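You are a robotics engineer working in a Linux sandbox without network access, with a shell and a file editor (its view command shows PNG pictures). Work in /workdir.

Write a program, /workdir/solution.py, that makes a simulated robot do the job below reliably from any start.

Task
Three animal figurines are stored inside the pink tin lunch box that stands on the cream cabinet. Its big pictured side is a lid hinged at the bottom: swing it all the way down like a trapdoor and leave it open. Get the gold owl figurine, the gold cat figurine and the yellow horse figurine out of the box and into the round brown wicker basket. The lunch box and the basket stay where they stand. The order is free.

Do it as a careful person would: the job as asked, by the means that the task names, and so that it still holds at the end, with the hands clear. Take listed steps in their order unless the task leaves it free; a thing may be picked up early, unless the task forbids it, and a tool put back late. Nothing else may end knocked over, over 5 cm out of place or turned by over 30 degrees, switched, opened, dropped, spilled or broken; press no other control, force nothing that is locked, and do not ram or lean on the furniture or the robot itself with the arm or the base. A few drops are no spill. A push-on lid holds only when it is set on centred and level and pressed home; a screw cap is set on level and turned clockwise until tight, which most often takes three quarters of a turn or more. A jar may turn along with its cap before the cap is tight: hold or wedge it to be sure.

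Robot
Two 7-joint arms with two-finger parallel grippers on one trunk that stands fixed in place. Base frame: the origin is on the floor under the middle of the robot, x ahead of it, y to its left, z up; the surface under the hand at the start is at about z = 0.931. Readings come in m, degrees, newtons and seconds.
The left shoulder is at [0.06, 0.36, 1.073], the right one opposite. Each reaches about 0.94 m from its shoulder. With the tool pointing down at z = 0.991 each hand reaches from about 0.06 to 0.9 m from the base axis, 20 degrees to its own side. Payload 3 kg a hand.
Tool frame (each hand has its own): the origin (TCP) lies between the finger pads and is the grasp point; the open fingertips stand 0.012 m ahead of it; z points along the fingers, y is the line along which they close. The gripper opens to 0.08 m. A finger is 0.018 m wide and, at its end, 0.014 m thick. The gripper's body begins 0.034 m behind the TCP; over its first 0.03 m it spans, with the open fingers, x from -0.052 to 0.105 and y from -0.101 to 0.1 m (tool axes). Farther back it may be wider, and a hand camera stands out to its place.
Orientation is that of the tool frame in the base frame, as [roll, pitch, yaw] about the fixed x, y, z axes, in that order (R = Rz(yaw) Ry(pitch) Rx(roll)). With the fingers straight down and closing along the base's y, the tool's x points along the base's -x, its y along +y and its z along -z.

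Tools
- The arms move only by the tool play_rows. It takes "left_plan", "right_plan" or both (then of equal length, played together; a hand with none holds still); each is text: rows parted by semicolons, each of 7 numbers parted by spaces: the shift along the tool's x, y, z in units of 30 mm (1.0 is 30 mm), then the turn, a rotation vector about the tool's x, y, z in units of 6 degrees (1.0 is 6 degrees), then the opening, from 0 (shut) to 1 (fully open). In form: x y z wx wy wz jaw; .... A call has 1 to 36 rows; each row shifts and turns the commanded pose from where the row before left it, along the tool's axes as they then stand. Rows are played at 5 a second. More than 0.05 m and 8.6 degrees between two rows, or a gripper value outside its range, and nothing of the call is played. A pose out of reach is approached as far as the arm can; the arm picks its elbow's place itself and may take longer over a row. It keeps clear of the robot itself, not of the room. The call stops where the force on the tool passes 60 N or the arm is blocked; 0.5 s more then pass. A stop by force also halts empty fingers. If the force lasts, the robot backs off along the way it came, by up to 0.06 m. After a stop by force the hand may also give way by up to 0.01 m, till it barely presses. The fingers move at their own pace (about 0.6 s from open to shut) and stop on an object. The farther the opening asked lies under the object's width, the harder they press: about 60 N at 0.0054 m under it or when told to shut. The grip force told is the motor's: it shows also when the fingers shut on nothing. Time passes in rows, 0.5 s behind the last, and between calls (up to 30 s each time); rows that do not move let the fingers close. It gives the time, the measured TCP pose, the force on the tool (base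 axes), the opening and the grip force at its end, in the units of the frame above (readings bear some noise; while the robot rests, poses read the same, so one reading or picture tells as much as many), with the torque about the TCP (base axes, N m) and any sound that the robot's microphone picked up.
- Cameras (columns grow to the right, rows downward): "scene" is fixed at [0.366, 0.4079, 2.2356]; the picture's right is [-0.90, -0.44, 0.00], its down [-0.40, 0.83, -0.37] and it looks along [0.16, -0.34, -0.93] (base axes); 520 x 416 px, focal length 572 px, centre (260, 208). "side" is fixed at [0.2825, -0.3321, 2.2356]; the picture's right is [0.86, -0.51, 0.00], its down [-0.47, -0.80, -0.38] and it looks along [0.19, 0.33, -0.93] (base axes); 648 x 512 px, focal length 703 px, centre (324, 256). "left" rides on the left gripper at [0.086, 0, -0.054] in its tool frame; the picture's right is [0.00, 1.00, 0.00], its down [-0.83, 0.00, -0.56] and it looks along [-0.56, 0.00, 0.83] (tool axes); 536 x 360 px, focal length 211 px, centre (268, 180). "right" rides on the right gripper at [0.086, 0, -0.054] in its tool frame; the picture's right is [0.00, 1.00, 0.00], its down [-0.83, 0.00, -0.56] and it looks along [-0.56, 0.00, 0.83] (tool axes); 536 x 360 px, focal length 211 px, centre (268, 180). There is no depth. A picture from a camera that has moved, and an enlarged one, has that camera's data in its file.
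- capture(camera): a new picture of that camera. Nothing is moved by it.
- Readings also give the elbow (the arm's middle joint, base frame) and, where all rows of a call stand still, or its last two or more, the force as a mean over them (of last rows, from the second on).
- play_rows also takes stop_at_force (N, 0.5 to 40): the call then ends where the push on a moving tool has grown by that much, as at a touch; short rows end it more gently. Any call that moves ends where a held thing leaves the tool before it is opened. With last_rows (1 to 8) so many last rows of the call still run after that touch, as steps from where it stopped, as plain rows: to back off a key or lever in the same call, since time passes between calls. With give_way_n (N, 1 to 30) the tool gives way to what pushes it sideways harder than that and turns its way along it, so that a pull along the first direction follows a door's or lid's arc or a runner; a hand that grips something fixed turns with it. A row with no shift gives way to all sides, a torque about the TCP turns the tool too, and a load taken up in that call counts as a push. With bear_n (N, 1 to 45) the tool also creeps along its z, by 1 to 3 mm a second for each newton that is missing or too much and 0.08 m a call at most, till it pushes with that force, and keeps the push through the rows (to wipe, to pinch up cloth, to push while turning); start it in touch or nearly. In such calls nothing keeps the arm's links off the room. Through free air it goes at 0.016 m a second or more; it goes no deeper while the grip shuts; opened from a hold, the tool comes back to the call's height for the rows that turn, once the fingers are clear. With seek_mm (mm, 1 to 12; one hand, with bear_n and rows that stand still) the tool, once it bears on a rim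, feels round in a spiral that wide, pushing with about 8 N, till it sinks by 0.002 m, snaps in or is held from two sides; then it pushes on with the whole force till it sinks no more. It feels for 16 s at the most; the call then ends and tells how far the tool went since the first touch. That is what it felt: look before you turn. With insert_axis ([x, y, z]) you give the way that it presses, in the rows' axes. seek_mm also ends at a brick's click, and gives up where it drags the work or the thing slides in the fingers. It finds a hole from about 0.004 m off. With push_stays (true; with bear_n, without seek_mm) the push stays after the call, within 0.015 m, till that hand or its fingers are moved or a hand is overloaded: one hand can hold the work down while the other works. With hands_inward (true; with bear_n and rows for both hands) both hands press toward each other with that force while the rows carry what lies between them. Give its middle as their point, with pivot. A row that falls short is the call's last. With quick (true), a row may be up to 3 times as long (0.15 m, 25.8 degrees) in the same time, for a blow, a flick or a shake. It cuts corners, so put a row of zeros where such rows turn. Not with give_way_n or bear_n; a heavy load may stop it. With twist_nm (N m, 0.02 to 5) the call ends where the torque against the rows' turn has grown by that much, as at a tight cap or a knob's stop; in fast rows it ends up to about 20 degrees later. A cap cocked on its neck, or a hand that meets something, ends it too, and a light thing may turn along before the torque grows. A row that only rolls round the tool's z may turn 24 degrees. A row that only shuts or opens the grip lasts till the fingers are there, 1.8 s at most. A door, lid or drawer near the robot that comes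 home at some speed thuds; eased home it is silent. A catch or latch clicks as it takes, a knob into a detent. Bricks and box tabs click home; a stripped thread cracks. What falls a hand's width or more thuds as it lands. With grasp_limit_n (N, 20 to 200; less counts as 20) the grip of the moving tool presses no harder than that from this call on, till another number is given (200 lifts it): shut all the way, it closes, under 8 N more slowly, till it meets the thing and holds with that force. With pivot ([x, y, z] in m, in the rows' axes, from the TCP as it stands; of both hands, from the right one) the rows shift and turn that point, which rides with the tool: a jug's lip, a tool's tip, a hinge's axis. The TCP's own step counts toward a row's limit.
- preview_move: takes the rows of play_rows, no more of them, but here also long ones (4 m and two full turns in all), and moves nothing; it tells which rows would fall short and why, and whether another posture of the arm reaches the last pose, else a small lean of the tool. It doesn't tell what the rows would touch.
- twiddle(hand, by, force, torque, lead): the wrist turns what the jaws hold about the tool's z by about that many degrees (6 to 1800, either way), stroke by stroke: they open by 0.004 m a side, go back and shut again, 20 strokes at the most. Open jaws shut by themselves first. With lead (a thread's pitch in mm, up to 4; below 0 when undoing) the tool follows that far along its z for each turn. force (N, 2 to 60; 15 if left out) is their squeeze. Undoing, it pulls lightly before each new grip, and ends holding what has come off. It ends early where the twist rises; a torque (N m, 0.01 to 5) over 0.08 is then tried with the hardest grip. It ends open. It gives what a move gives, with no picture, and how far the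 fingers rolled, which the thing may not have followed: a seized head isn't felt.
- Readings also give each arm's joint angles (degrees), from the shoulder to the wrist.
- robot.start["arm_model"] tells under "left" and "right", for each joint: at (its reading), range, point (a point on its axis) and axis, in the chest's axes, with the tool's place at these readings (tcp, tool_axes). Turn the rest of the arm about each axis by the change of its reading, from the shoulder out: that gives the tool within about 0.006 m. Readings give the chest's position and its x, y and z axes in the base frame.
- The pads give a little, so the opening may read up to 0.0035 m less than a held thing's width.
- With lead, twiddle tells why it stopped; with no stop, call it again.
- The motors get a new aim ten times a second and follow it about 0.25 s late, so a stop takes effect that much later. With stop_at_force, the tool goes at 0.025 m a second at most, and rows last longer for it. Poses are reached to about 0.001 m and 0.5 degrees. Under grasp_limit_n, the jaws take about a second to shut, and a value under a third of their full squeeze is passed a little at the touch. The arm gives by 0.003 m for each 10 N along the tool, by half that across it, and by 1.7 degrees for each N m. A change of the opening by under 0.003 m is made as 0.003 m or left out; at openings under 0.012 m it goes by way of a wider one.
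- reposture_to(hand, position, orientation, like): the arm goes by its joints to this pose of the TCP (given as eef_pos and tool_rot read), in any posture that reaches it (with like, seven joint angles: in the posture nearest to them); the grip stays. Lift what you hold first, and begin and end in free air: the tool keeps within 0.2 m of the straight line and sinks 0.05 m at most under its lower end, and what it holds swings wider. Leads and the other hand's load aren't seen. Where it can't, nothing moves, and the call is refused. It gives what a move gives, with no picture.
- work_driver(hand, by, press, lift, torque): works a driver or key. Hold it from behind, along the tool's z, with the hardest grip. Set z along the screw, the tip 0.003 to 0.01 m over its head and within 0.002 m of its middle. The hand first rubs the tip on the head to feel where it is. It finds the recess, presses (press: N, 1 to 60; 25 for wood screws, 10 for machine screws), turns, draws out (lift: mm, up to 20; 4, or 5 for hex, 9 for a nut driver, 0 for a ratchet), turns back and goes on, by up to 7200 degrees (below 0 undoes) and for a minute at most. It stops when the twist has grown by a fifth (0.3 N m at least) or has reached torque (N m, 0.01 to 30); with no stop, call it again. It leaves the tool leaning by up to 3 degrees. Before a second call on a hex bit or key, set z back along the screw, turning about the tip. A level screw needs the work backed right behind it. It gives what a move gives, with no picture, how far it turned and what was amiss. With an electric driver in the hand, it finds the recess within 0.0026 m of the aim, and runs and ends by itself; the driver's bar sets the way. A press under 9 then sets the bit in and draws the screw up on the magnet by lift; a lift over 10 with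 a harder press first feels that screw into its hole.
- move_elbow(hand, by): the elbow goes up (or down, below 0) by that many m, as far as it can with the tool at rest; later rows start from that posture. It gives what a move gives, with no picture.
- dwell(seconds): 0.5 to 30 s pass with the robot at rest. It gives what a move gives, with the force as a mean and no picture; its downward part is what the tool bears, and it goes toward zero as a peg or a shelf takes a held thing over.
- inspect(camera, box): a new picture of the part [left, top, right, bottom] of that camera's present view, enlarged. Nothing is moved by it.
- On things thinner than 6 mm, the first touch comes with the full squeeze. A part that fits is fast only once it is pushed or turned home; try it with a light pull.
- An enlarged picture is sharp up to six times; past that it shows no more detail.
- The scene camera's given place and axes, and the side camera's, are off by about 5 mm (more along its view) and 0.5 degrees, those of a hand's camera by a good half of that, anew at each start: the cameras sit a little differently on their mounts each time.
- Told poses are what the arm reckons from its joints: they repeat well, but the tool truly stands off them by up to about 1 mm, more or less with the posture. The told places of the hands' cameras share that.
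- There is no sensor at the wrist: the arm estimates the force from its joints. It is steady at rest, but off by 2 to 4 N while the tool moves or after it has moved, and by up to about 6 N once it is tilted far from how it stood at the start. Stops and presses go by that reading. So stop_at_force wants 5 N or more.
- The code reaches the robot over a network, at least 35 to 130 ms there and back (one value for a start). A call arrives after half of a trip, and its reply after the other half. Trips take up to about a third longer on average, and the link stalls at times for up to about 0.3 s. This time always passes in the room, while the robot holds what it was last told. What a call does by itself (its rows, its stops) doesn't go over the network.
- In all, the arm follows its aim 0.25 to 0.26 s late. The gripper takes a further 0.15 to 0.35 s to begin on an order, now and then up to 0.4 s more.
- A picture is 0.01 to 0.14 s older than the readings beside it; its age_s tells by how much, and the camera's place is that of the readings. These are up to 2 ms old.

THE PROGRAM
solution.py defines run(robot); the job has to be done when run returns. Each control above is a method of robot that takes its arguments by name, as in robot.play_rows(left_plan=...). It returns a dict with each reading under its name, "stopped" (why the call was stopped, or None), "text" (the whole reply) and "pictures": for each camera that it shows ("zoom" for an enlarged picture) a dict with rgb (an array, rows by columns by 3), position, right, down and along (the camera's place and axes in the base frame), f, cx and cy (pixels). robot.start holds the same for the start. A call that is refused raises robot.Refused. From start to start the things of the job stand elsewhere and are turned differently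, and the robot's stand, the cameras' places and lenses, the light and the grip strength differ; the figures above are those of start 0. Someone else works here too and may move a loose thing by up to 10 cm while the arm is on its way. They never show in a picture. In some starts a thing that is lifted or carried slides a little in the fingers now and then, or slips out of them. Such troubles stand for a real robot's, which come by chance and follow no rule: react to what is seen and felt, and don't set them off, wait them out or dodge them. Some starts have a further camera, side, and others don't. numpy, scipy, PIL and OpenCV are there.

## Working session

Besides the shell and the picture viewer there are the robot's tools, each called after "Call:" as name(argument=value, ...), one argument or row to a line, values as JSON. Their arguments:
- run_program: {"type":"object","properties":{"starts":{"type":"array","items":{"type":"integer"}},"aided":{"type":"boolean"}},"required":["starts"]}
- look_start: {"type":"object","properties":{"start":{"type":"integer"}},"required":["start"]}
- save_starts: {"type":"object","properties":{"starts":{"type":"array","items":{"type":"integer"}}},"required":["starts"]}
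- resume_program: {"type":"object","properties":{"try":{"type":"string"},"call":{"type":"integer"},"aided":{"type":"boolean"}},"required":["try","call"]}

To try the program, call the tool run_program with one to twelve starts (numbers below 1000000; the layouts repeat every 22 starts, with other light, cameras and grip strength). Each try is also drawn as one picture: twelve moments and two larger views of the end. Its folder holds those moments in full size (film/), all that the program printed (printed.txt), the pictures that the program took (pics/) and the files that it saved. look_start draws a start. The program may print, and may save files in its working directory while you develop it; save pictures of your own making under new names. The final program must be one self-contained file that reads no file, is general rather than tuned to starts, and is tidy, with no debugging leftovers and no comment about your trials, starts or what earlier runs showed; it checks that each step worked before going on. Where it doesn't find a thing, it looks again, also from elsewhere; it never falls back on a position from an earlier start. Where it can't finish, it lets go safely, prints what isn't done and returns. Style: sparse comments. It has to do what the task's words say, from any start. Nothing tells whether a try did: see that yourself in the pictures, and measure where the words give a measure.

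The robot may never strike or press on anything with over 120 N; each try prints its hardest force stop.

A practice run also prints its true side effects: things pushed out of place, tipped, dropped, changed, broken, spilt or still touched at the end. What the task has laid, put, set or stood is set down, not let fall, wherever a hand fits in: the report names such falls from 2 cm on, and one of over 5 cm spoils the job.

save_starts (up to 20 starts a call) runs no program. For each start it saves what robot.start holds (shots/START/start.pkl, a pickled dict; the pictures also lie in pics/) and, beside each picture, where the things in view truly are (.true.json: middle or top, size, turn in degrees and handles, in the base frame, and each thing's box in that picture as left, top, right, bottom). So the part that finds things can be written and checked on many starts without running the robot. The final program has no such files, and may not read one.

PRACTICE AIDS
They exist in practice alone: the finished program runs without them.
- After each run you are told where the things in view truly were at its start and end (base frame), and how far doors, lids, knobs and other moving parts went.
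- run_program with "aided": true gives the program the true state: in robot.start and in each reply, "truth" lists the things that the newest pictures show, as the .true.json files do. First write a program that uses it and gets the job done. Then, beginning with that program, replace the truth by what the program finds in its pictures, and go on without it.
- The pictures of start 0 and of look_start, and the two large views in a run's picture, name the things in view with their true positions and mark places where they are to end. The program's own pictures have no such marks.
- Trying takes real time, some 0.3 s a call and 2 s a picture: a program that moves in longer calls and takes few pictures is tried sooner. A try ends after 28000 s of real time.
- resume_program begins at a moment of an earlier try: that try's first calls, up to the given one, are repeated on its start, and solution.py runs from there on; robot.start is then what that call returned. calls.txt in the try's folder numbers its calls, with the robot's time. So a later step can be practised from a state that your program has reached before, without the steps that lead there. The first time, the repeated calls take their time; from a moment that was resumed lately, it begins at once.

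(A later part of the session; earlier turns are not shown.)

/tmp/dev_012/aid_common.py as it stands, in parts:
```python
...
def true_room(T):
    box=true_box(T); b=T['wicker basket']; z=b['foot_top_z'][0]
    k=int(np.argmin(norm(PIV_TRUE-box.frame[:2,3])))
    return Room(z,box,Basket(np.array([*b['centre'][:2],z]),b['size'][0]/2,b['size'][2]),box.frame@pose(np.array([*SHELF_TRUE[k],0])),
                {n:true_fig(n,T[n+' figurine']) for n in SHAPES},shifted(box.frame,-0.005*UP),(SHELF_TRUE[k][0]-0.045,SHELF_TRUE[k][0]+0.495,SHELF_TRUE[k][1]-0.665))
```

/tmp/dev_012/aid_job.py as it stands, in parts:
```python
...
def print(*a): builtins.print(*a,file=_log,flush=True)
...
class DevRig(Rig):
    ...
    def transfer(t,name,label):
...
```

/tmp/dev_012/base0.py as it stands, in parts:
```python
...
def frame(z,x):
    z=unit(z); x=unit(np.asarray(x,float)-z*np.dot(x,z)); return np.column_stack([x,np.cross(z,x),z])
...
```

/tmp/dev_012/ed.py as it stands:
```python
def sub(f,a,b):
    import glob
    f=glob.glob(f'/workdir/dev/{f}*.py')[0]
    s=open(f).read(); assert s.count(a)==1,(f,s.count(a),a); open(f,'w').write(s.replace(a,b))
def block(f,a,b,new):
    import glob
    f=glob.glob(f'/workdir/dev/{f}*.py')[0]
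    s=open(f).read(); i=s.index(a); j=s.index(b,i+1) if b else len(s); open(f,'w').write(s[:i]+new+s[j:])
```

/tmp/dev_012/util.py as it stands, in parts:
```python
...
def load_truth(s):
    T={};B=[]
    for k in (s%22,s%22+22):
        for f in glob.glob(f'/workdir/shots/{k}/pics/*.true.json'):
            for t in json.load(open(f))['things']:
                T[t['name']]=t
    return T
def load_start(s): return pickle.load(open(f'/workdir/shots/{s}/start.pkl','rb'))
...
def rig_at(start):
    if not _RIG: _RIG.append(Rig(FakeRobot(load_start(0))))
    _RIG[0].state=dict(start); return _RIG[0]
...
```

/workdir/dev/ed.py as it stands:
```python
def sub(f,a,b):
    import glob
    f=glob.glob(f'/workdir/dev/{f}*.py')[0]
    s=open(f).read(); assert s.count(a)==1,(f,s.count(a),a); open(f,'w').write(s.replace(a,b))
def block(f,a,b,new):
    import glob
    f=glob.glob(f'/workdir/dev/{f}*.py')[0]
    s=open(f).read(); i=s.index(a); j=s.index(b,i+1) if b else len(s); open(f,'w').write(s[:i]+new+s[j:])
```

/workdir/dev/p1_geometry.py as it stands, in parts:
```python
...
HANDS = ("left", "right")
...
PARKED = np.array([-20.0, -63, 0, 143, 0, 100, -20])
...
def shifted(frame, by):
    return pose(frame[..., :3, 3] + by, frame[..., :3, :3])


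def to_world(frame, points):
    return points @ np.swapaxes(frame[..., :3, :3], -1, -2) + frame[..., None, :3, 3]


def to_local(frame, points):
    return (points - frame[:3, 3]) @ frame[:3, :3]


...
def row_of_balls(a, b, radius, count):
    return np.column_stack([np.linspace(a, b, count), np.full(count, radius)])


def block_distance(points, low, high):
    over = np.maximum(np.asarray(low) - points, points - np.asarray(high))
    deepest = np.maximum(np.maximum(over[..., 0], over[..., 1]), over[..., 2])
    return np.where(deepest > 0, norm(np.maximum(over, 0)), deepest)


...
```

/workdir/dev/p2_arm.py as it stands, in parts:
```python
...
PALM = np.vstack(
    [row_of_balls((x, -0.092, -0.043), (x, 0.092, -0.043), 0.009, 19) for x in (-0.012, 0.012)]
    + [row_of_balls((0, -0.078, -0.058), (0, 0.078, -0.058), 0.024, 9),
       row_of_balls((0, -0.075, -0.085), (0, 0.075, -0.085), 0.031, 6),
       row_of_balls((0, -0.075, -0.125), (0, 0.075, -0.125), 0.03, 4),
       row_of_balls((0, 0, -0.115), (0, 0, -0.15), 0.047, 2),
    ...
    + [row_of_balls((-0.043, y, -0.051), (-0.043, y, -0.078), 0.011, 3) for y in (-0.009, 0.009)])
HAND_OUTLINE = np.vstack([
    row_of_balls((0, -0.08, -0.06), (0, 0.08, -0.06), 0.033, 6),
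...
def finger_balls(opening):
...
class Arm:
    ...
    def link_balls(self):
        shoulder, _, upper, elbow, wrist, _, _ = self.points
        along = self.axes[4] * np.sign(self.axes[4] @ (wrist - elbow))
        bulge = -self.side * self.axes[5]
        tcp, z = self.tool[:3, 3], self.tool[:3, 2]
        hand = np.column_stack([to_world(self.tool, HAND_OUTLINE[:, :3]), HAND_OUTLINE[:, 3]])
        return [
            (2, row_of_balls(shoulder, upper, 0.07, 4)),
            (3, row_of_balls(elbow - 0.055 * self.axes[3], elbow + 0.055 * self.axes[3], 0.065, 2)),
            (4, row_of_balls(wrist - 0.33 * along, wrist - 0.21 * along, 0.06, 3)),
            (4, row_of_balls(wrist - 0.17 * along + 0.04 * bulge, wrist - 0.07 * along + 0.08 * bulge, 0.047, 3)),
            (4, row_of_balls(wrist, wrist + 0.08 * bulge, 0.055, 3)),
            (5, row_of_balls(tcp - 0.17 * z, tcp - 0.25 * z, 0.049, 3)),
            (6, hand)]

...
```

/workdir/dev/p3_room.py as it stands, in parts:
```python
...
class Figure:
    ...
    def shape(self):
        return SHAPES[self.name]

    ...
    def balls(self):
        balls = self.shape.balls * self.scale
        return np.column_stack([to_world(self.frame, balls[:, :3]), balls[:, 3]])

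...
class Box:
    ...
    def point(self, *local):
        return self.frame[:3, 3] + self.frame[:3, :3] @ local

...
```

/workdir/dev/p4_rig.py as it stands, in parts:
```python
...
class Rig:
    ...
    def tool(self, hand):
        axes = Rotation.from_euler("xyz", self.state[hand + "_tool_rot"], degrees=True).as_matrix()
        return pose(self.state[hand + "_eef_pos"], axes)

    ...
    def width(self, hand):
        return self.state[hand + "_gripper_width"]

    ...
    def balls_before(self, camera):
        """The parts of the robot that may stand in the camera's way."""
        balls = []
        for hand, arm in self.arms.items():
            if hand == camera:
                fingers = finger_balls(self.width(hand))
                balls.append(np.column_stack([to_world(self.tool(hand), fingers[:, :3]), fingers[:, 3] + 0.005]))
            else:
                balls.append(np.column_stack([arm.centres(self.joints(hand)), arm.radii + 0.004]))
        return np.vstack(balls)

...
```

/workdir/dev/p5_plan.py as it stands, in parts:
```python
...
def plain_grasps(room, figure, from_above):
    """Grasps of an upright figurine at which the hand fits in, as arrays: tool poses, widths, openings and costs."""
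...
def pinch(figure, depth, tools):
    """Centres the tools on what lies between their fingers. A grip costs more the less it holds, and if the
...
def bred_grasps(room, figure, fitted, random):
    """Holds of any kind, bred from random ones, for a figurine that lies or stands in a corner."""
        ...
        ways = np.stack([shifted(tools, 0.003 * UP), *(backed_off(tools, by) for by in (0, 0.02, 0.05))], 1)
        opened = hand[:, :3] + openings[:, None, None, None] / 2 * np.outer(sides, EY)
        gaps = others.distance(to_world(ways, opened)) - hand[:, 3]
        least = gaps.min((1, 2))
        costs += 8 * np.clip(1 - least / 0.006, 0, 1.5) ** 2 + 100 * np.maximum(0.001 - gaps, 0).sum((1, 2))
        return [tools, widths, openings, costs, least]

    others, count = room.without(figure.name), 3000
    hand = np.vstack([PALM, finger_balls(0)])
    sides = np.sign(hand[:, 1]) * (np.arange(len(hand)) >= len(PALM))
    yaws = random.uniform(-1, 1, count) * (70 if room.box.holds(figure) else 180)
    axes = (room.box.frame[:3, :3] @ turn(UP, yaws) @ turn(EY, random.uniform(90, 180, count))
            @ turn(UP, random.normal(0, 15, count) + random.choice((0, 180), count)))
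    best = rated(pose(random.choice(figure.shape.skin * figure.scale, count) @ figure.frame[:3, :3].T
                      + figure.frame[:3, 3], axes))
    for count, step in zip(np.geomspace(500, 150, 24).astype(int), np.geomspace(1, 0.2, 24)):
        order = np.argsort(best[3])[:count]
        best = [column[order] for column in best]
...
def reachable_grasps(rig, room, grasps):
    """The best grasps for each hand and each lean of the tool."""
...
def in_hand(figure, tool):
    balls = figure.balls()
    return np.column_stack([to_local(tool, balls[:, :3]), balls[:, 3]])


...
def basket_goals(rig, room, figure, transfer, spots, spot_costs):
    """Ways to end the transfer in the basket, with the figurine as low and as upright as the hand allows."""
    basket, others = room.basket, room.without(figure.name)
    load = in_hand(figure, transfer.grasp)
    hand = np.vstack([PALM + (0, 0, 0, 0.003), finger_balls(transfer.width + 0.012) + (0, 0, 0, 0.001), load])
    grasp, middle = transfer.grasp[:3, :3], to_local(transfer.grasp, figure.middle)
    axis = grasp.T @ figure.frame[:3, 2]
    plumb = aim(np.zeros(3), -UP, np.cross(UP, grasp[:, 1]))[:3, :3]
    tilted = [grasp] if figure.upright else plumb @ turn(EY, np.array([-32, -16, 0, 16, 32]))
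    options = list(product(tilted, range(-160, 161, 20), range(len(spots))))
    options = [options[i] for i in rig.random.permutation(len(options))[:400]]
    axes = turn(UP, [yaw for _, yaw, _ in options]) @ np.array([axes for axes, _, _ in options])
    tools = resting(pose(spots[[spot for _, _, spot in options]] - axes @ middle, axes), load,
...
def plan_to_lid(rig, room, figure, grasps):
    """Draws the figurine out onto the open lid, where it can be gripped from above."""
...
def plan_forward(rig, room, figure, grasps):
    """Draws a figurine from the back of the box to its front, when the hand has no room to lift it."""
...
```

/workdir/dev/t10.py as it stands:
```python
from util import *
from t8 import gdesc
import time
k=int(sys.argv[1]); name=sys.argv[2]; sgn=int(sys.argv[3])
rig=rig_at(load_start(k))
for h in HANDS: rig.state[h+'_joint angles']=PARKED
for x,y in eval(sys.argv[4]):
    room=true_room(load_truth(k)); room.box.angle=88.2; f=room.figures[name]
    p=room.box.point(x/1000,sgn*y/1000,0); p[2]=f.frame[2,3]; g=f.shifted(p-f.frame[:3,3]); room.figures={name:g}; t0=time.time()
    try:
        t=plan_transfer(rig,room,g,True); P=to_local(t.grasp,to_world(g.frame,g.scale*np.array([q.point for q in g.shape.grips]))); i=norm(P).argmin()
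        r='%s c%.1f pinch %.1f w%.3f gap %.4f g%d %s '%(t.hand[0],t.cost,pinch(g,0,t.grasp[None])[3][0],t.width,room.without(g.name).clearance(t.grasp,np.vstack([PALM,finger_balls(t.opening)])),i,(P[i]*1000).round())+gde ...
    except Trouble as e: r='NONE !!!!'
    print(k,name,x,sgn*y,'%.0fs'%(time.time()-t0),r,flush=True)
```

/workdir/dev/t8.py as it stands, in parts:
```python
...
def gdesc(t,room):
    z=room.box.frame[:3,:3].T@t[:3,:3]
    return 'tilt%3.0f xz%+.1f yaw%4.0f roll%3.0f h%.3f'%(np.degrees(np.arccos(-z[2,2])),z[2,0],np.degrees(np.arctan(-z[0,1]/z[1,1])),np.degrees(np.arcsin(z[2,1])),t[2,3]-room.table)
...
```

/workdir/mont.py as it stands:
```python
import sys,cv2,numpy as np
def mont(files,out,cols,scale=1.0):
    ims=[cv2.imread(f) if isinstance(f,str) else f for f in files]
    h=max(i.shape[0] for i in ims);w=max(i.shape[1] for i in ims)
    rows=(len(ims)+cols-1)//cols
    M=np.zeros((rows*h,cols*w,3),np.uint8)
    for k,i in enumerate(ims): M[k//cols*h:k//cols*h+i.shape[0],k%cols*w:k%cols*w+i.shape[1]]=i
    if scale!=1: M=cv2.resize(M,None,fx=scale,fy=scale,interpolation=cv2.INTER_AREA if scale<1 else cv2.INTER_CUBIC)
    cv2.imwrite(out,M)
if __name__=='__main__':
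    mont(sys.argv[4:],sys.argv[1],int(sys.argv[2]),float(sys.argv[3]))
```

```bash
cd /workdir/dev && export OMP_NUM_THREADS=1; cat > /tmp/deep.sh <<'EOF'
#!/bin/bash
cd /workdir/dev; export OMP_NUM_THREADS=1
(for k in $1; do python t10.py $k cat -1 "[(54,60),(58,70)]"; done > /tmp/a.txt 2>&1 &
for k in $1; do python t10.py $k owl 1 "[(55,62),(60,70)]"; done > /tmp/b.txt 2>&1 & wait); cat /tmp/a.txt /tmp/b.txt
EOF
chmod +x /tmp/deep.sh; timeout 570 /tmp/deep.sh "17 1 4 0 7 10"
```

```text
17 cat 54 -60 6s l c11.7 pinch 0.6 w0.027 gap 0.0011 g0 [-3.  1.  3.] tilt 55 xz-0.8 yaw -27 roll -2 h0.066
17 cat 58 -70 8s l c16.0 pinch 7.4 w-0.000 gap 0.0014 g0 [ -7. -25.   6.] tilt 85 xz+1.0 yaw -50 roll-14 h0.068
1 cat 54 -60 6s l c10.0 pinch 0.5 w0.027 gap 0.0028 g0 [-2. -1. -3.] tilt 86 xz+0.9 yaw -40 roll-25 h0.070
1 cat 58 -70 9s l c17.2 pinch 2.0 w-0.000 gap 0.0031 g0 [-5. 24.  4.] tilt 54 xz-0.8 yaw -34 roll -3 h0.068
4 cat 54 -60 6s l c6.1 pinch 0.3 w0.028 gap 0.0046 g0 [-0. -1.  2.] tilt 87 xz+0.9 yaw -39 roll-25 h0.071
4 cat 58 -70 6s l c12.7 pinch 0.8 w0.029 gap 0.0013 g0 [2. 1. 4.] tilt 60 xz-0.9 yaw -33 roll -1 h0.075
0 cat 54 -60 6s l c11.4 pinch 3.9 w0.028 gap 0.0024 g0 [-11.   1.   4.] tilt 52 xz-0.8 yaw -23 roll  4 h0.064
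0 cat 58 -70 7s l c19.1 pinch 1.7 w-0.000 gap 0.0023 g0 [-0. 24.  4.] tilt 58 xz-0.8 yaw -34 roll -3 h0.073
7 cat 54 -60 10s l c13.9 pinch 12.1 w0.000 gap 0.0040 g0 [  3. -25.   8.] tilt 67 xz+0.8 yaw -55 roll-25 h0.056
7 cat 58 -70 8s l c17.0 pinch 2.3 w0.000 gap 0.0017 g0 [ -3. -25.   4.] tilt 83 xz+1.0 yaw -44 roll-14 h0.064
10 cat 54 -60 9s l c16.8 pinch 11.8 w-0.000 gap 0.0012 g0 [  1. -25.   8.] tilt 71 xz+0.8 yaw -56 roll-26 h0.058
10 cat 58 -70 8s l c14.9 pinch 7.6 w-0.000 gap 0.0038 g0 [ -5. -25.   6.] tilt 86 xz+1.0 yaw -46 roll-15 h0.066
17 owl 55 62 8s l c16.9 pinch 38.7 w0.000 gap 0.0020 g0 [ 9. 23.  7.] tilt 64 xz+0.8 yaw  56 roll 25 h0.050
17 owl 60 70 7s l c26.0 pinch 5.5 w0.000 gap 0.0014 g0 [ 1. 21.  4.] tilt 83 xz+1.0 yaw  26 roll 15 h0.058
1 owl 55 62 8s l c14.3 pinch 28.9 w-0.000 gap 0.0013 g0 [ 4. 22.  7.] tilt 66 xz+0.8 yaw  55 roll 26 h0.054
1 owl 60 70 7s l c25.1 pinch 5.8 w-0.000 gap 0.0022 g0 [ 1. 21.  4.] tilt 85 xz+1.0 yaw  26 roll 13 h0.060
4 owl 55 62 8s l c13.1 pinch 37.8 w0.000 gap 0.0019 g0 [ 7. 21.  4.] tilt 66 xz+0.8 yaw  54 roll 27 h0.054
4 owl 60 70 8s l c27.2 pinch 4.2 w-0.000 gap 0.0009 g0 [ 3. 20. -1.] tilt 86 xz+1.0 yaw  28 roll 12 h0.061
0 owl 55 62 8s l c17.2 pinch 25.5 w0.000 gap 0.0010 g1 [-5. 18. 16.] tilt 62 xz+0.8 yaw  53 roll 18 h0.041
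0 owl 60 70 7s l c26.5 pinch 4.7 w-0.000 gap 0.0011 g0 [ 3. 21. -0.] tilt 84 xz+1.0 yaw  29 roll 16 h0.058
7 owl 55 62 7s l c16.9 pinch 36.8 w-0.000 gap 0.0009 g0 [ 5. 23.  5.] tilt 66 xz+0.8 yaw  57 roll 26 h0.052
7 owl 60 70 7s l c26.7 pinch 5.5 w0.000 gap 0.0010 g0 [ 2. 22.  3.] tilt 84 xz+1.0 yaw  27 roll 13 h0.057
10 owl 55 62 7s l c27.7 pinch 5.8 w0.000 gap 0.0025 g0 [-0. 21.  5.] tilt 85 xz+1.0 yaw  23 roll 14 h0.059
10 owl 60 70 7s l c26.4 pinch 9.1 w-0.000 gap 0.0020 g0 [ 1. 21.  5.] tilt 85 xz+1.0 yaw  30 roll 16 h0.058
```

```bash
cd /workdir/dev && cat moves.py; ls ../runs | wc -l; ls ../runs/018_start89; cat ../runs/018_start89/printed.txt | cut -c1-600
```

```text
import sys; sys.path.insert(0,'/workdir/dev')
from util import *
for run in sorted(sum((glob.glob(f'/workdir/runs/{p}') for p in sys.argv[1:]),[])):
    if not os.path.exists(run+'/data.pkl'): continue
    D=pickle.load(open(run+'/data.pkl','rb')); out=[]
    for name in list(SHAPES)+['basket']:
        last=None; key=name+' figurine' if name!='basket' else 'wicker basket'
        for i,d in enumerate(D):
            T=d['truth']
            if key not in T or 'lunch box lid' not in T: continue
            b=true_box(T); t=T[key]; p=to_local(b.frame,np.array(t['centre']))*1000 if name!='basket' else np.array(t['centre'])*1000
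            if last is not None and norm(p-last)>10 and (name=='basket' or last[0]>0 and p[0]>-90): out.append(f"{name} pic{i} {d['label'][:8]} {last[:2].round()}->{p[:2].round()} yaw {t['yaw']:.0f} tilt {t['tilt']} lid {T['lunch box lid']['now']:.0f}")
            last=p
    print(run[-11:].replace('start',''),' | '.join(out))
79
calls.txt
data.pkl
film
film.png
log.txt
pics
printed.txt
solution.py
events: ["#110 line_up cat: the cat isn't where it was", '#124 plan_transfer : the cat is hard to get at', '#235 carry cat: stopped in row 4 (right hand): the held thing left the tool; the comma'] cpu 113
```

```bash
cd /workdir/dev && export OMP_NUM_THREADS=1; timeout 500 python moves.py '01[2-8]_*' | cut -c1-260
```

```text
012_48 horse pic30 confirm  [  16. -304.]->[  17. -305.] yaw -98 tilt 0 lid 88 | owl pic62 confirm  [  20. -251.]->[  19. -256.] yaw -95 tilt 0 lid 88
012_49 horse pic50 confirm  [  39. -313.]->[  35. -313.] yaw -101 tilt 0 lid 88 | cat pic67 confirm  [  90. -339.]->[  89. -338.] yaw -94 tilt 0 lid 88 | owl pic86 confirm  [  77. -283.]->[  77. -282.] yaw -94 tilt 0 lid 88
012_50 
012_51 horse pic30 confirm  [  14. -336.]->[  12. -336.] yaw -91 tilt 0 lid 88
012_52 horse pic34 confirm  [  67. -355.]->[  64. -354.] yaw -82 tilt 0 lid 88 | cat pic19 line_up  [ 23. -65.]->[ 52. -59.] yaw -85 tilt 0 lid 88 | owl pic63 confirm  [ 108. -391.]->[ 102. -389.] yaw -102 tilt 0 lid 88
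012_53 horse pic32 confirm  [   3. -291.]->[   1. -292.] yaw -91 tilt 0 lid 88
012_55 
012_56 
012_57 cat pic28 line_up  [ 25. -65.]->[36. 12.] yaw -83 tilt 0 lid 88
012_58 cat pic36 line_up  [ 26. -65.]->[52. -6.] yaw -97 tilt 0 lid 88
012_59 horse pic23 examine  [32. -0.]->[-69.   7.] yaw -89 tilt 2 lid 88
012_60 horse pic30 confirm  [   1. -266.]->[   2. -266.] yaw -89 tilt 0 lid 88 | cat pic34 examine  [ 25. -65.]->[ 60. -71.] yaw -74 tilt 0 lid 88
013_52 horse pic48 confirm  [  81. -382.]->[  75. -380.] yaw -126 tilt 0 lid 88 | cat pic67 confirm  [  76. -339.]->[  76. -337.] yaw -6 tilt 0 lid 88 | owl pic86 confirm  [ 129. -374.]->[ 122. -373.] yaw -67 tilt 0 lid 88
013_56 horse pic30 confirm  [ 105. -250.]->[ 103. -251.] yaw -95 tilt 0 lid 88 | cat pic34 line_up  [ 24. -65.]->[46. -6.] yaw -93 tilt 0 lid 88 | cat pic76 confirm  [ 101. -195.]->[  99. -196.] yaw -40 tilt 0 lid 88 | owl pic55 confirm  [  57. -228.]->[  54. 
013_58 owl pic73 examine  [24. 65.]->[13. 62.] yaw -81 tilt 6 lid 88
013_59 cat pic40 examine  [ 24. -65.]->[ 44. -71.] yaw -105 tilt 0 lid 88
013_60 horse pic28 confirm  [  16. -290.]->[  17. -291.] yaw -91 tilt 0 lid 88 | horse pic65 examine  [  13. -290.]->[  -9. -287.] yaw -91 tilt 0 lid 88 | cat pic34 examine  [ 25. -65.]->[ 60. -77.] yaw -82 tilt 0 lid 88
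013_61 cat pic100 confirm  [   2. -278.]->[  -4. -274.] yaw -86 tilt 0 lid 88 | owl pic121 confirm  [   5. -222.]->[  -1. -222.] yaw -82 tilt 0 lid 88
013_64 horse pic28 confirm  [   9. -323.]->[  10. -324.] yaw -90 tilt 0 lid 88 | cat pic17 line_up  [ 25. -65.]->[ 54. -58.] yaw -90 tilt 0 lid 88 | cat pic78 confirm  [   0. -264.]->[  -2. -260.] yaw -114 tilt 0 lid 88
013_65 cat pic42 examine  [ 24. -65.]->[ 56. -75.] yaw -112 tilt 0 lid 88
016_48 owl pic105 confirm  [  33. -280.]->[  34. -279.] yaw -94 tilt 0 lid 88
016_58 
016_60 horse pic26 confirm  [   1. -315.]->[   1. -316.] yaw -88 tilt 0 lid 88 | cat pic41 confirm  [   7. -268.]->[   6. -270.] yaw -100 tilt 0 lid 88
016_61 horse pic21 examine  [31.  0.]->[-79.   1.] yaw -85 tilt 74 lid 88 | horse pic276 confirm  [  12. -234.]->[  12. -239.] yaw 5 tilt 140 lid 88 | owl pic213 confirm  [   6. -281.]->[  31. -253.] yaw 156 tilt 101 lid 88
016_65 horse pic21 examine  [30.  0.]->[-17.  -0.] yaw -107 tilt 2 lid 88
016_66 
016_67 
016_68 basket pic40 examine  [551. -86.]->[535. -80.] yaw -161 tilt 0 lid 88
016_69 horse pic30 confirm  [ 202. -282.]->[ 203. -282.] yaw -83 tilt 0 lid 88 | cat pic49 confirm  [ 160. -246.]->[ 157. -245.] yaw -69 tilt 0 lid 88 | owl pic74 confirm  [ 203. -227.]->[ 203. -223.] yaw -74 tilt 0 lid 88
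016_70 horse pic28 confirm  [  10. -244.]->[  11. -248.] yaw -92 tilt 0 lid 88 | cat pic41 confirm  [  20. -303.]->[  21. -303.] yaw -94 tilt 0 lid 88
017_71 horse pic30 confirm  [  77. -338.]->[  75. -340.] yaw -92 tilt 0 lid 88 | cat pic43 confirm  [  34. -302.]->[  33. -303.] yaw -93 tilt 0 lid 88 | owl pic60 confirm  [  88. -287.]->[  87. -288.] yaw -91 tilt 0 lid 88
017_72 
017_73 horse pic34 confirm  [  12. -334.]->[  10. -334.] yaw -96 tilt 0 lid 88
017_74 horse pic32 confirm  [  67. -353.]->[  62. -352.] yaw -85 tilt 0 lid 88 | cat pic57 confirm  [ 105. -388.]->[ 106. -387.] yaw -104 tilt 0 lid 88 | owl pic76 confirm  [ 113. -323.]->[ 109. -323.] yaw -83 tilt 0 lid 88
017_75 horse pic29 examine  [31. -0.]->[5. 0.] yaw -97 tilt 7 lid 88 | owl pic149 confirm  [   0. -274.]->[   6. -263.] yaw -164 tilt 12 lid 88
017_76 horse pic34 confirm  [ 207. -313.]->[ 204. -314.] yaw -87 tilt 0 lid 88 | cat pic51 confirm  [ 254. -338.]->[ 255. -345.] yaw -89 tilt 0 lid 88 | owl pic70 confirm  [ 257. -289.]->[ 256. -290.] yaw -87 tilt 0 lid 88
017_77 
017_78 horse pic28 confirm  [  58. -226.]->[  54. -227.] yaw -92 tilt 0 lid 88 | cat pic49 confirm  [ 109. -253.]->[ 105. -253.] yaw -72 tilt 0 lid 88 | owl pic66 confirm  [ 105. -196.]->[ 104. -204.] yaw -14 tilt 0 lid 88
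017_79 
017_80 
017_81 
017_82 cat pic51 confirm  [  12. -275.]->[  11. -273.] yaw -89 tilt 0 lid 88
018_83 cat pic15 line_up  [ 24. -64.]->[ 53. -58.] yaw -90 tilt 0 lid 88 | cat pic65 examine  [ 48. -56.]->[ 60. -74.] yaw -89 tilt 0 lid 88 | cat pic71 line_up  [ 60. -74.]->[54. 74.] yaw -4 tilt 0 lid 88 | cat pic82 line_up  [54. 74.]->[417.  32.] yaw 106 ti
018_84 
018_85 
018_86 cat pic41 confirm  [   4. -261.]->[   5. -259.] yaw -93 tilt 0 lid 88 | owl pic74 confirm  [  13. -313.]->[  35. -312.] yaw -100 tilt 0 lid 88
018_87 
018_88 
018_89 cat pic17 line_up  [ 25. -65.]->[ 54. -62.] yaw -96 tilt 0 lid 88
018_90 
018_91 horse pic26 confirm  [ 147. -251.]->[ 144. -250.] yaw -92 tilt 0 lid 88 | cat pic40 confirm  [ 200. -279.]->[ 199. -283.] yaw -47 tilt 0 lid 88 | owl pic54 confirm  [ 190. -225.]->[ 189. -221.] yaw -147 tilt 0 lid 88
018_92 horse pic28 confirm  [  15. -306.]->[  14. -303.] yaw -92 tilt 0 lid 88 | horse pic61 confirm  [  14. -303.]->[ -13. -301.] yaw -92 tilt 0 lid 88 | cat pic17 line_up  [ 25. -65.]->[ 55. -63.] yaw -95 tilt 0 lid 88 | owl pic55 confirm  [  28. -257.]->[  
```

```bash
cd /workdir/dev && export OMP_NUM_THREADS=1; cat > t22.py <<'EOF'
from util import *
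from t8 import gdesc
import time
k=int(sys.argv[1]); name=sys.argv[2]; x,y=eval(sys.argv[3])
rig=rig_at(load_start(k))
for h in HANDS: rig.state[h+'_joint angles']=PARKED
room=true_room(load_truth(k)); room.box.angle=88.2; f=room.figures[name]
p=room.box.point(x/1000,y/1000,0); p[2]=f.frame[2,3]; f=f.shifted(p-f.frame[:3,3]); room.figures={name:f}
print(room.box.frame[:3,3],room.box.frame[:3,0],room.box.scale,f.scale,to_local(room.box.frame,room.shelf[:3,3]))
for G in (plain_grasps(room,f,False),bred_grasps(room,f,partial(pinch,f,0),rig.random)):
    print(len(G[0]))
    for k in range(0,len(G[0]),max(1,len(G[0])//14)): print('  ',gdesc(G[0][k],room),'w %.4f o %.4f c %.1f'%(G[1][k],G[2][k],G[3][k]),'pinch %.1f'%pinch(f,0,G[0][k][None])[3][0])
    R=reachable_grasps(rig,room,G)
    for t in R[:6]: print(' R',t.hand,gdesc(t.grasp,room),'w %.4f c %.1f'%(t.width,t.cost),t.posture.round())
    t=plan_to_lid(rig,room,f,R); print(' P',t and (gdesc(t.grasp,room),t.cost))
    t=plan_forward(rig,room,f,R); print(' F',t and (gdesc(t.grasp,room),t.cost))
EOF
(python t22.py 7 cat 54,-60 > /tmp/a.txt & python t22.py 10 cat 54,-60 > /tmp/b.txt & wait); cat /tmp/a.txt /tmp/b.txt
```

```text
[0.845 0.091 0.927] [ 0.9976 -0.0698  0.    ] 1.0 0.9502762430939226 [-0.336  0.25   0.   ]
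0
 P None
 F None
72
   tilt 91 xz+1.0 yaw -20 roll-10 h0.070 w 0.0272 o 0.0352 c 1.0 pinch 0.2
   tilt 89 xz+1.0 yaw -26 roll-14 h0.069 w 0.0270 o 0.0350 c 2.2 pinch 1.2
   tilt 88 xz+0.9 yaw -34 roll-20 h0.067 w 0.0270 o 0.0350 c 2.6 pinch 1.4
   tilt 93 xz+1.0 yaw -15 roll  3 h0.074 w 0.0274 o 0.0354 c 3.3 pinch 1.1
   tilt 87 xz+1.0 yaw -20 roll-11 h0.061 w 0.0271 o 0.0351 c 4.9 pinch 0.4
   tilt 94 xz+1.0 yaw -31 roll -8 h0.076 w 0.0267 o 0.0347 c 5.9 pinch 4.5
   tilt 54 xz-0.8 yaw -28 roll  2 h0.065 w 0.0271 o 0.0351 c 6.5 pinch 0.2
   tilt 53 xz-0.8 yaw -26 roll  1 h0.065 w 0.0272 o 0.0352 c 7.2 pinch 3.9
   tilt 58 xz-0.9 yaw -30 roll  0 h0.073 w 0.0270 o 0.0350 c 7.7 pinch 1.4
   tilt 87 xz+1.0 yaw -17 roll -3 h0.060 w 0.0273 o 0.0353 c 8.3 pinch 1.1
   tilt 89 xz+0.9 yaw -23 roll-18 h0.066 w 0.0264 o 0.0350 c 8.8 pinch 2.2
   tilt 60 xz-0.9 yaw -32 roll  2 h0.075 w 0.0270 o 0.0350 c 9.4 pinch 1.9
   tilt 53 xz-0.8 yaw -27 roll  2 h0.064 w 0.0271 o 0.0351 c 10.1 pinch 4.9
   tilt 60 xz-0.9 yaw -30 roll  1 h0.077 w 0.0264 o 0.0344 c 11.6 pinch 4.4
   tilt 92 xz+1.0 yaw -22 roll-13 h0.077 w 0.0280 o 0.0360 c 13.5 pinch 12.7
 R left tilt 88 xz+0.9 yaw -34 roll-20 h0.067 w 0.0270 c 5.7 [ -1.  33.  20.  99. 147.  39.  -5.]
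 R left tilt 88 xz+0.9 yaw -29 roll-19 h0.068 w 0.0273 c 5.9 [ -3.  27.  22. 108. 157.  41. -12.]
 R left tilt 87 xz+0.9 yaw -30 roll-19 h0.063 w 0.0267 c 5.9 [ -3.  27.  22. 108. 155.  40. -10.]
 R left tilt 53 xz-0.8 yaw -28 roll  0 h0.063 w 0.0271 c 7.4 [  3.  24.  22. 103.  26.   3. -39.]
 R left tilt 55 xz-0.8 yaw -26 roll  5 h0.066 w 0.0272 c 7.6 [  6.  24.  18. 106.   5.  -3. -19.]
 R left tilt 54 xz-0.8 yaw -28 roll  2 h0.065 w 0.0271 c 8.2 [  4.  24.  21. 103.  27.   1. -40.]
 P ('tilt 56 xz-0.8 yaw -28 roll -1 h0.068', np.float64(13.53725649727699))
 F ('tilt 88 xz+0.9 yaw -34 roll-20 h0.067', np.float64(14.306535510820295))
[0.585 0.215 0.938] [ 0.9992  0.04   -0.    ] 0.9586374695863745 0.9723756906077348 [-0.137  0.249  0.   ]
0
 P None
 F None
32
   tilt 88 xz+0.9 yaw -28 roll-20 h0.065 w 0.0274 o 0.0354 c 1.7 pinch 0.4
   tilt 92 xz+1.0 yaw -17 roll -8 h0.073 w 0.0279 o 0.0359 c 2.0 pinch 1.3
   tilt 93 xz+1.0 yaw -23 roll -9 h0.074 w 0.0277 o 0.0357 c 3.0 pinch 0.9
   tilt 93 xz+1.0 yaw -20 roll -6 h0.072 w 0.0277 o 0.0357 c 3.1 pinch 0.5
   tilt 90 xz+0.9 yaw -32 roll-19 h0.067 w 0.0274 o 0.0354 c 3.3 pinch 0.2
   tilt 91 xz+1.0 yaw -15 roll -7 h0.067 w 0.0279 o 0.0359 c 4.1 pinch 1.8
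   tilt 92 xz+1.0 yaw -21 roll -9 h0.068 w 0.0278 o 0.0358 c 4.6 pinch 0.2
   tilt 91 xz+1.0 yaw -15 roll -7 h0.073 w 0.0279 o 0.0359 c 5.3 pinch 4.6
   tilt 85 xz+0.9 yaw -39 roll-25 h0.065 w 0.0274 o 0.0354 c 6.1 pinch 1.0
   tilt 88 xz+1.0 yaw -15 roll-11 h0.065 w 0.0279 o 0.0359 c 7.0 pinch 3.2
   tilt 86 xz+0.9 yaw -35 roll-25 h0.066 w 0.0275 o 0.0373 c 7.5 pinch 1.3
   tilt 89 xz+1.0 yaw -34 roll-15 h0.061 w 0.0274 o 0.0354 c 8.6 pinch 1.9
   tilt 52 xz-0.8 yaw -24 roll  2 h0.061 w 0.0273 o 0.0353 c 10.7 pinch 3.4
   tilt 89 xz+1.0 yaw -11 roll -9 h0.066 w 0.0280 o 0.0360 c 11.0 pinch 7.2
   tilt 92 xz+1.0 yaw -11 roll  5 h0.069 w 0.0279 o 0.0359 c 11.6 pinch 5.9
   tilt 53 xz-0.8 yaw -26 roll  3 h0.062 w 0.0273 o 0.0353 c 12.2 pinch 4.2
 R left tilt 85 xz+0.9 yaw -39 roll-25 h0.065 w 0.0274 c 8.6 [  6. -19.   1. 162. 144.  53.  -4.]
 R left tilt 87 xz+0.9 yaw -37 roll-25 h0.067 w 0.0270 c 10.2 [-17. -19.  25. 163. 149.  60.  -2.]
 R left tilt 52 xz-0.8 yaw -24 roll  2 h0.061 w 0.0273 c 12.0 [-32. -43.  56. 150.  95.  24. -73.]
 R right tilt 89 xz+1.0 yaw -12 roll -6 h0.068 w 0.0280 c 12.6 [  53.   29.   18.  106. -104.   86.  -40.]
 R left tilt 54 xz-0.8 yaw -25 roll  3 h0.065 w 0.0278 c 13.2 [-31. -43.  56. 151. 101.  23. -79.]
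 R left tilt 53 xz-0.8 yaw -26 roll  3 h0.062 w 0.0273 c 13.5 [-32. -42.  55. 151.  99.  24. -78.]
 P ('tilt 89 xz+1.0 yaw -12 roll -6 h0.068', np.float64(17.061373806293822))
 F ('tilt 85 xz+0.9 yaw -39 roll-25 h0.065', np.float64(16.833763081292958))
```

```bash
cd /workdir; for s in 89 92; do echo == $s; awk '/hard to get/{f=1} f' runs/018_start$s/log.txt | grep -v "pic\|best_fit\|refit\|check_b" | awk '/plan_transfer.*LID/{n++} n>=2' | head -32 | cut -c1-190; done
```

```text
== 89
plan_transfer  6.3s hand left lean 88 w 0.0273 open 0.0353 fall 0.000 cost 7.9 LID goal [0.57  0.1   1.003]
     #189 repo r 294.8 [0.4402, -0.3721, 1.2062] F [-0.7, 0.5, 0.6] w 0.0801 q [  1 -32  -2 130   0  82 -32] dq 0 gap 0.077 
     #190 repo r 296.5 [0.2554, -0.4302, 1.2303] F [0.6, -0.3, 1.0] w 0.0801 q [-19 -63   0 143   0 100 -19] dq 1 gap 0.077 
     #191 repo l 298.0 [0.3789, 0.2721, 1.2085] F [-0.3, 2.0, 0.9] w 0.0801 q [-24 -46  19 136  30  92 -25] dq 1 gap 0.077 
     #192 repo l 299.6 [0.4543, 0.0981, 1.1784] F [-2.0, 2.5, 1.0] w 0.0801 q [-33 -30  42 130  63  86 -33] dq 1 gap 0.077 
     #193 repo l 301.3 [0.5452, -0.01, 1.167] F [-7.3, 3.1, -0.2] w 0.0801 q [-23  -3  46 127 104  65 -24] dq 0 gap 0.077 
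     #194 repo l 303.1 [0.5623, -0.0741, 1.006] F [-6.4, 2.5, 2.5] w 0.0801 q [-12  24  49 124 145  44 -15] dq 0 gap 0.041 
     #195 repo l 304.9 [0.7014, 0.1032, 0.9983] F [-5.2, 0.8, -0.7] w 0.0801 q [-26  29  45 119 147  44 -17] dq 1 gap 0.018 
     #196 play l 306.5 [0.7026, 0.105, 0.9983] F [-3.7, 1.7, -0.7] w 0.0801 q [-26  29  45 119 146  44 -17]  gap 0.017 
compare  0.1s 0.78 cat err [-2.   0.2 -0.5] 1deg | prior cat err [-0.5  0.3 -0.9] 1deg
line_up cat 3.9s 
     #204 play l 313.8 [0.7027, 0.105, 0.9983] F [-3.7, 1.7, -0.7] w 0.0355 q [-26  29  45 119 146  44 -17]  gap 0.017 
     #205 play l 314.7 [0.717, 0.0907, 0.997] F [-6.0, 2.7, 0.6] w 0.0355 q [-23  32  44 115 147  42 -18]  gap 0.016 
     #206 play l 316.9 [0.7467, 0.0642, 0.9968] F [-5.9, 1.4, 1.3] w 0.0355 q [-18  37  42 106 147  38 -19]  gap 0.018 
     #207 play l 318.4 [0.7469, 0.0643, 0.997] F [-5.7, 1.3, 2.2] w 0.032 q [-18  37  42 106 147  38 -19]  gap 0.018 
grip cat 0.0s 
     #208 play l 319.2 [0.7476, 0.0647, 0.9985] F [-6.0, 0.1, 0.1] w 0.0309 q [-18  37  42 106 147  38 -19]  gap 0.019 
     #209 play l 320.2 [0.7474, 0.0647, 1.0224] F [-5.7, 1.4, -2.7] w 0.0303 q [-18  34  43 106 147  36 -17]  gap 0.027 
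     #210 play l 322.5 [0.6488, 0.0756, 1.0215] F [-4.5, 0.5, -0.4] w 0.0303 q [-26  19  49 128 154  46 -17]  gap 0.042 
     #211 play l 324.5 [0.5702, 0.0997, 1.0227] F [-4.4, 2.3, 1.2] w 0.0303 q [-30   2  52 145 158  56  -9]  gap 0.052 
     #212 play l 327.0 [0.5706, 0.0998, 1.0069] F [-6.7, 1.8, 2.0] w 0.0303 q [-29   6  51 145 158  57 -12]  gap 0.036 stopped in row 10 (left hand): the force on the tool changed by as much
carry cat 0.0s 
     #213 play l 328.6 [0.5696, 0.1004, 1.007] F [-5.9, 1.8, 0.1] w 0.0422 q [-29   5  51 145 158  57 -12]  gap 0.037 
     #214 play l 330.5 [0.5699, 0.1007, 1.101] F [-6.8, 2.5, -1.3] w 0.0422 q [-26 -14  49 143 155  48   8]  gap 0.077 
     #215 play l 332.1 [0.5698, 0.1005, 1.1015] F [-5.7, 2.3, -0.9] w 0.0801 q [-26 -14  49 144 155  48   8]  gap 0.077 
let_go cat 0.0s 
compare  0.1s 0.33 cat err [-1.5 -0.7 -1.1] 5deg | prior cat err [-3.3 -2.6 -1.2] 2deg
confirm cat 0.3s 
advance cat 10.7s 
plan_transfer  2.4s hand right lean 0 w 0.0280 open 0.0480 fall 0.000 cost 0.4 BASKET goal [ 0.633 -0.218  0.996]
     #218 repo l 336.6 [0.5403, 0.1171, 1.1854] F [-5.6, 0.8, 0.5] w 0.0801 q [-22 -25  35 143 116  60   0] dq 2 gap 0.060 
     #219 repo l 338.2 [0.468, 0.1682, 1.2124] F [-3.0, -0.9, 0.2] w 0.0801 q [-22 -38  24 143  77  74  -6] dq 1 gap 0.054 
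== 92
plan_transfer  7.4s hand left lean 85 w 0.0281 open 0.0361 fall 0.000 cost 5.3 LID goal [0.646 0.005 1.003]
     #175 repo r 284.0 [0.6367, -0.3325, 1.2134] F [0.4, 1.0, 0.3] w 0.0801 q [-17   0  22  98  -6  78 -26] dq 4 gap 0.079 
     #176 repo r 286.4 [0.4406, -0.4151, 1.2681] F [1.0, -0.5, 0.4] w 0.0801 q [-16 -31   8 121  -3  89 -23] dq 0 gap 0.079 
     #177 repo r 288.1 [0.2553, -0.4308, 1.2305] F [1.0, 1.1, -0.3] w 0.0801 q [-19 -63  -1 143   0 100 -19] dq 1 gap 0.079 
     #178 repo l 289.9 [0.4011, 0.2376, 1.3218] F [0.7, 2.8, 0.4] w 0.0801 q [-14 -43  13 124  33  90 -16] dq 0 gap 0.079 
     #179 repo l 292.2 [0.4584, 0.0221, 1.426] F [0.8, 2.4, 0.8] w 0.0801 q [ -8 -23  24 105  66  79 -14] dq 2 gap 0.079 
     #180 repo l 293.7 [0.5262, -0.1173, 1.3065] F [1.3, 2.0, 2.9] w 0.0801 q [  0   2  35 105  87  59  -6] dq 2 gap 0.079 
     #181 repo l 295.2 [0.4909, -0.2428, 1.1008] F [2.4, 0.7, 1.5] w 0.0801 q [ 12  26  41 104 108  39   2] dq 0 gap 0.079 
     #182 repo l 297.5 [0.7797, 0.0106, 1.0011] F [2.7, 0.0, 1.7] w 0.0801 q [  4  39  24  92 143  34 -10] dq 0 gap 0.029 
     #183 play l 299.1 [0.7814, 0.0131, 0.9993] F [2.8, -2.3, 0.6] w 0.0801 q [  4  39  24  92 142  33  -9]  gap 0.030 
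compare  0.1s 0.71 cat err [-0.4 -0.8 -0.7] 4deg | prior cat err [-2.  -0.7 -0.7] 6deg
line_up cat 2.4s 
     #189 play l 305.4 [0.7815, 0.0132, 0.9993] F [2.8, -2.1, 0.6] w 0.0363 q [  4  39  24  92 142  33  -9]  gap 0.029 
     #190 play l 306.4 [0.7948, -0.0021, 0.9987] F [2.6, 1.2, 1.3] w 0.0363 q [  6  42  23  87 143  32 -10]  gap 0.028 
     #191 play l 308.8 [0.8238, -0.0288, 0.9958] F [1.7, 0.1, 2.2] w 0.0363 q [ 10  50  23  74 139  27  -6]  gap 0.021 
     #192 play l 310.6 [0.8237, -0.0295, 0.9989] F [3.8, -1.7, 4.6] w 0.0306 q [ 10  49  23  74 139  26  -6]  gap 0.022 
grip cat 0.0s 
     #193 play l 311.4 [0.8237, -0.0294, 0.9989] F [3.7, -1.7, 4.6] w 0.0306 q [ 10  49  23  74 139  26  -6]  gap 0.022 
     #194 play l 312.4 [0.8238, -0.0288, 1.0176] F [2.4, -1.5, -1.5] w 0.0297 q [ 10  48  23  74 138  24  -5]  gap 0.032 
     #195 play l 314.8 [0.7266, -0.0213, 1.0205] F [5.9, -2.3, 1.1] w 0.0294 q [  6  31  24 101 153  35 -16]  gap 0.047 
     #196 play l 317.0 [0.6464, 0.0045, 1.0228] F [4.1, -1.7, -0.7] w 0.0294 q [  4  18  26 121 157  42 -17]  gap 0.064 
     #197 play l 319.3 [0.6455, 0.0046, 1.0076] F [2.4, -0.5, 3.5] w 0.0294 q [  4  20  25 121 158  44 -18]  gap 0.049 stopped in row 9 (left hand): the force on the tool changed by as much 
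carry cat 0.0s 
     #198 play l 320.9 [0.6455, 0.0046, 1.0076] F [2.3, -0.3, 3.0] w 0.0414 q [  4  20  25 121 158  44 -18]  gap 0.049 
     #199 play l 322.9 [0.6456, 0.0049, 1.1025] F [2.7, -1.3, 0.8] w 0.0414 q [  4  10  27 118 155  34  -9]  gap 0.079 
     #200 play l 324.7 [0.6456, 0.0051, 1.1026] F [2.4, -2.0, 0.9] w 0.0801 q [  4  10  27 118 155  34  -9]  gap 0.079 
let_go cat 0.0s 
compare  0.1s 0.28 cat err [-18.8   4.8   1.1] 42deg | prior cat err [-18.9   5.    1. ] 37deg
confirm cat 0.7s 
advance cat 10.8s 
plan_views  0.2s left
     #203 repo l 327.5 [0.5766, -0.0262, 1.2555] F [3.6, 0.7, 0.8] w 0.0801 q [-11  -8  41 120 114  41   0] dq 0 gap 0.079 
```

```bash
cd /workdir && cat > /tmp/e.py <<'EOF'
import sys; sys.path.insert(0,'/workdir/dev')
from ed import *
sub('p2','''HAND_OUTLINE = np.vstack([''','''WRIST = row_of_balls((0, 0, -0.17), (0, 0, -0.25), 0.045, 3)
HAND_OUTLINE = np.vstack([''')
sub('p2','''        tcp, z = self.tool[:3, 3], self.tool[:3, 2]
        hand = np.column_stack([to_world(self.tool, HAND_OUTLINE[:, :3]), HAND_OUTLINE[:, 3]])
''','')
sub('p2','''            (5, row_of_balls(tcp - 0.17 * z, tcp - 0.25 * z, 0.049, 3)),
            (6, hand)]''','''            (5, placed(self.tool, WRIST)),
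            (6, placed(self.tool, HAND_OUTLINE))]''')
sub('p1','''def block_distance(''','''def placed(frame, balls):
    return np.column_stack([to_world(frame, balls[:, :3]), balls[:, 3]])


def grown(balls, by):
    return balls + (0, 0, 0, by)


def block_distance(''')
sub('p3','''        balls = self.shape.balls * self.scale
        return np.column_stack([to_world(self.frame, balls[:, :3]), balls[:, 3]])''','''        return placed(self.frame, self.shape.balls * self.scale)''')
sub('p4','''                fingers = finger_balls(self.width(hand))
                balls.append(np.column_stack([to_world(self.tool(hand), fingers[:, :3]), fingers[:, 3] + 0.005]))''','''                balls.append(placed(self.tool(hand), grown(finger_balls(self.width(hand)), 0.005)))''')
sub('p5','''    balls = figure.balls()
    return np.column_stack([to_local(tool, balls[:, :3]), balls[:, 3]])''','''    return placed(np.linalg.inv(tool), figure.balls())''')
sub('p5','np.vstack([PALM + (0, 0, 0, 0.003), finger_balls(transfer.width + 0.012) + (0, 0, 0, 0.001), load])','np.vstack([grown(PALM, 0.003), grown(finger_balls(transfer.width + 0.012), 0.001), load])')
sub('p5','''    hand = np.vstack([PALM, finger_balls(0)])
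''','''    hand = np.vstack([PALM, finger_balls(0), grown(WRIST, 0.012)])
''')
EOF
python /tmp/e.py; grep -n "column_stack(\[to_world" dev/p*.py; timeout 570 /tmp/deep.sh "17 1 4 0 7 10"
```

```text
dev/p1_geometry.py:96:    return np.column_stack([to_world(frame, balls[:, :3]), balls[:, 3]])
17 cat 54 -60 6s l c12.5 pinch 1.2 w0.027 gap 0.0008 g0 [-7.  1.  3.] tilt 52 xz-0.8 yaw -26 roll -3 h0.062
17 cat 58 -70 9s l c15.3 pinch 1.7 w0.000 gap 0.0025 g0 [ -8. -25.   1.] tilt 88 xz+1.0 yaw -47 roll-12 h0.069
1 cat 54 -60 6s l c8.7 pinch 1.4 w0.028 gap 0.0057 g0 [-1. -1.  4.] tilt 88 xz+1.0 yaw -32 roll-17 h0.069
1 cat 58 -70 10s l c16.8 pinch 4.4 w0.000 gap 0.0032 g0 [ 6. 24.  5.] tilt 60 xz-0.9 yaw -36 roll -2 h0.077
4 cat 54 -60 8s l c6.7 pinch 0.6 w0.029 gap 0.0037 g0 [-5.  1.  3.] tilt 54 xz-0.8 yaw -27 roll -2 h0.069
4 cat 58 -70 10s l c16.9 pinch 3.0 w0.000 gap 0.0032 g0 [ 3. 24.  5.] tilt 59 xz-0.9 yaw -34 roll -1 h0.077
0 cat 54 -60 6s l c12.1 pinch 0.5 w0.029 gap 0.0009 g0 [2. 1. 3.] tilt 59 xz-0.9 yaw -27 roll -4 h0.073
0 cat 58 -70 8s l c22.1 pinch 10.2 w0.000 gap 0.0014 g0 [ 8. 24.  7.] tilt 61 xz-0.9 yaw -33 roll  3 h0.079
7 cat 54 -60 5s l c8.0 pinch 1.3 w0.027 gap 0.0041 g0 [ 1. -1.  4.] tilt 86 xz+0.9 yaw -35 roll-22 h0.065
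7 cat 58 -70 8s l c15.8 pinch 3.9 w-0.000 gap 0.0027 g0 [ -6. -25.   5.] tilt 85 xz+1.0 yaw -43 roll-12 h0.067
10 cat 54 -60 5s r c12.5 pinch 3.7 w0.028 gap 0.0026 g0 [-5. -0.  5.] tilt 89 xz+1.0 yaw -14 roll -8 h0.071
10 cat 58 -70 8s l c16.2 pinch 2.0 w-0.000 gap 0.0016 g0 [ -4. -25.   4.] tilt 82 xz+0.9 yaw -48 roll-18 h0.063
17 owl 55 62 8s l c16.3 pinch 38.4 w0.000 gap 0.0011 g1 [-12.  11.  20.] tilt 63 xz+0.8 yaw  55 roll 25 h0.047
17 owl 60 70 8s l c24.7 pinch 6.8 w-0.000 gap 0.0016 g0 [-0. 22.  3.] tilt 85 xz+1.0 yaw  29 roll 14 h0.059
1 owl 55 62 8s l c12.8 pinch 25.9 w-0.000 gap 0.0018 g0 [ 5. 22.  6.] tilt 67 xz+0.8 yaw  56 roll 25 h0.054
1 owl 60 70 8s l c24.2 pinch 5.9 w-0.000 gap 0.0028 g0 [-1. 21.  3.] tilt 86 xz+1.0 yaw  26 roll 13 h0.061
4 owl 55 62 9s r c12.4 pinch 32.8 w0.000 gap 0.0033 g0 [ 3. 21.  7.] tilt 70 xz+0.8 yaw  56 roll 26 h0.058
4 owl 60 70 8s l c25.4 pinch 5.7 w-0.000 gap 0.0021 g0 [-2. 20.  3.] tilt 89 xz+1.0 yaw  25 roll  9 h0.067
0 owl 55 62 8s l c17.1 pinch 35.2 w-0.000 gap 0.0013 g0 [ 7. 22.  7.] tilt 69 xz+0.8 yaw  55 roll 25 h0.054
0 owl 60 70 7s l c26.0 pinch 10.2 w-0.000 gap 0.0031 g0 [-5. 21.  5.] tilt 88 xz+1.0 yaw  32 roll 10 h0.068
7 owl 55 62 8s l c18.9 pinch 35.2 w0.000 gap 0.0006 g0 [10. 23.  4.] tilt 63 xz+0.8 yaw  54 roll 25 h0.048
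7 owl 60 70 7s l c26.2 pinch 8.8 w-0.000 gap 0.0029 g0 [-3. 22.  5.] tilt 87 xz+1.0 yaw  29 roll 11 h0.062
10 owl 55 62 8s l c25.9 pinch 9.7 w-0.000 gap 0.0014 g0 [-6. 21.  3.] tilt 89 xz+1.0 yaw  33 roll  7 h0.067
10 owl 60 70 7s l c24.5 pinch 9.4 w0.000 gap 0.0019 g0 [ 0. 21.  5.] tilt 85 xz+1.0 yaw  30 roll 16 h0.058
```

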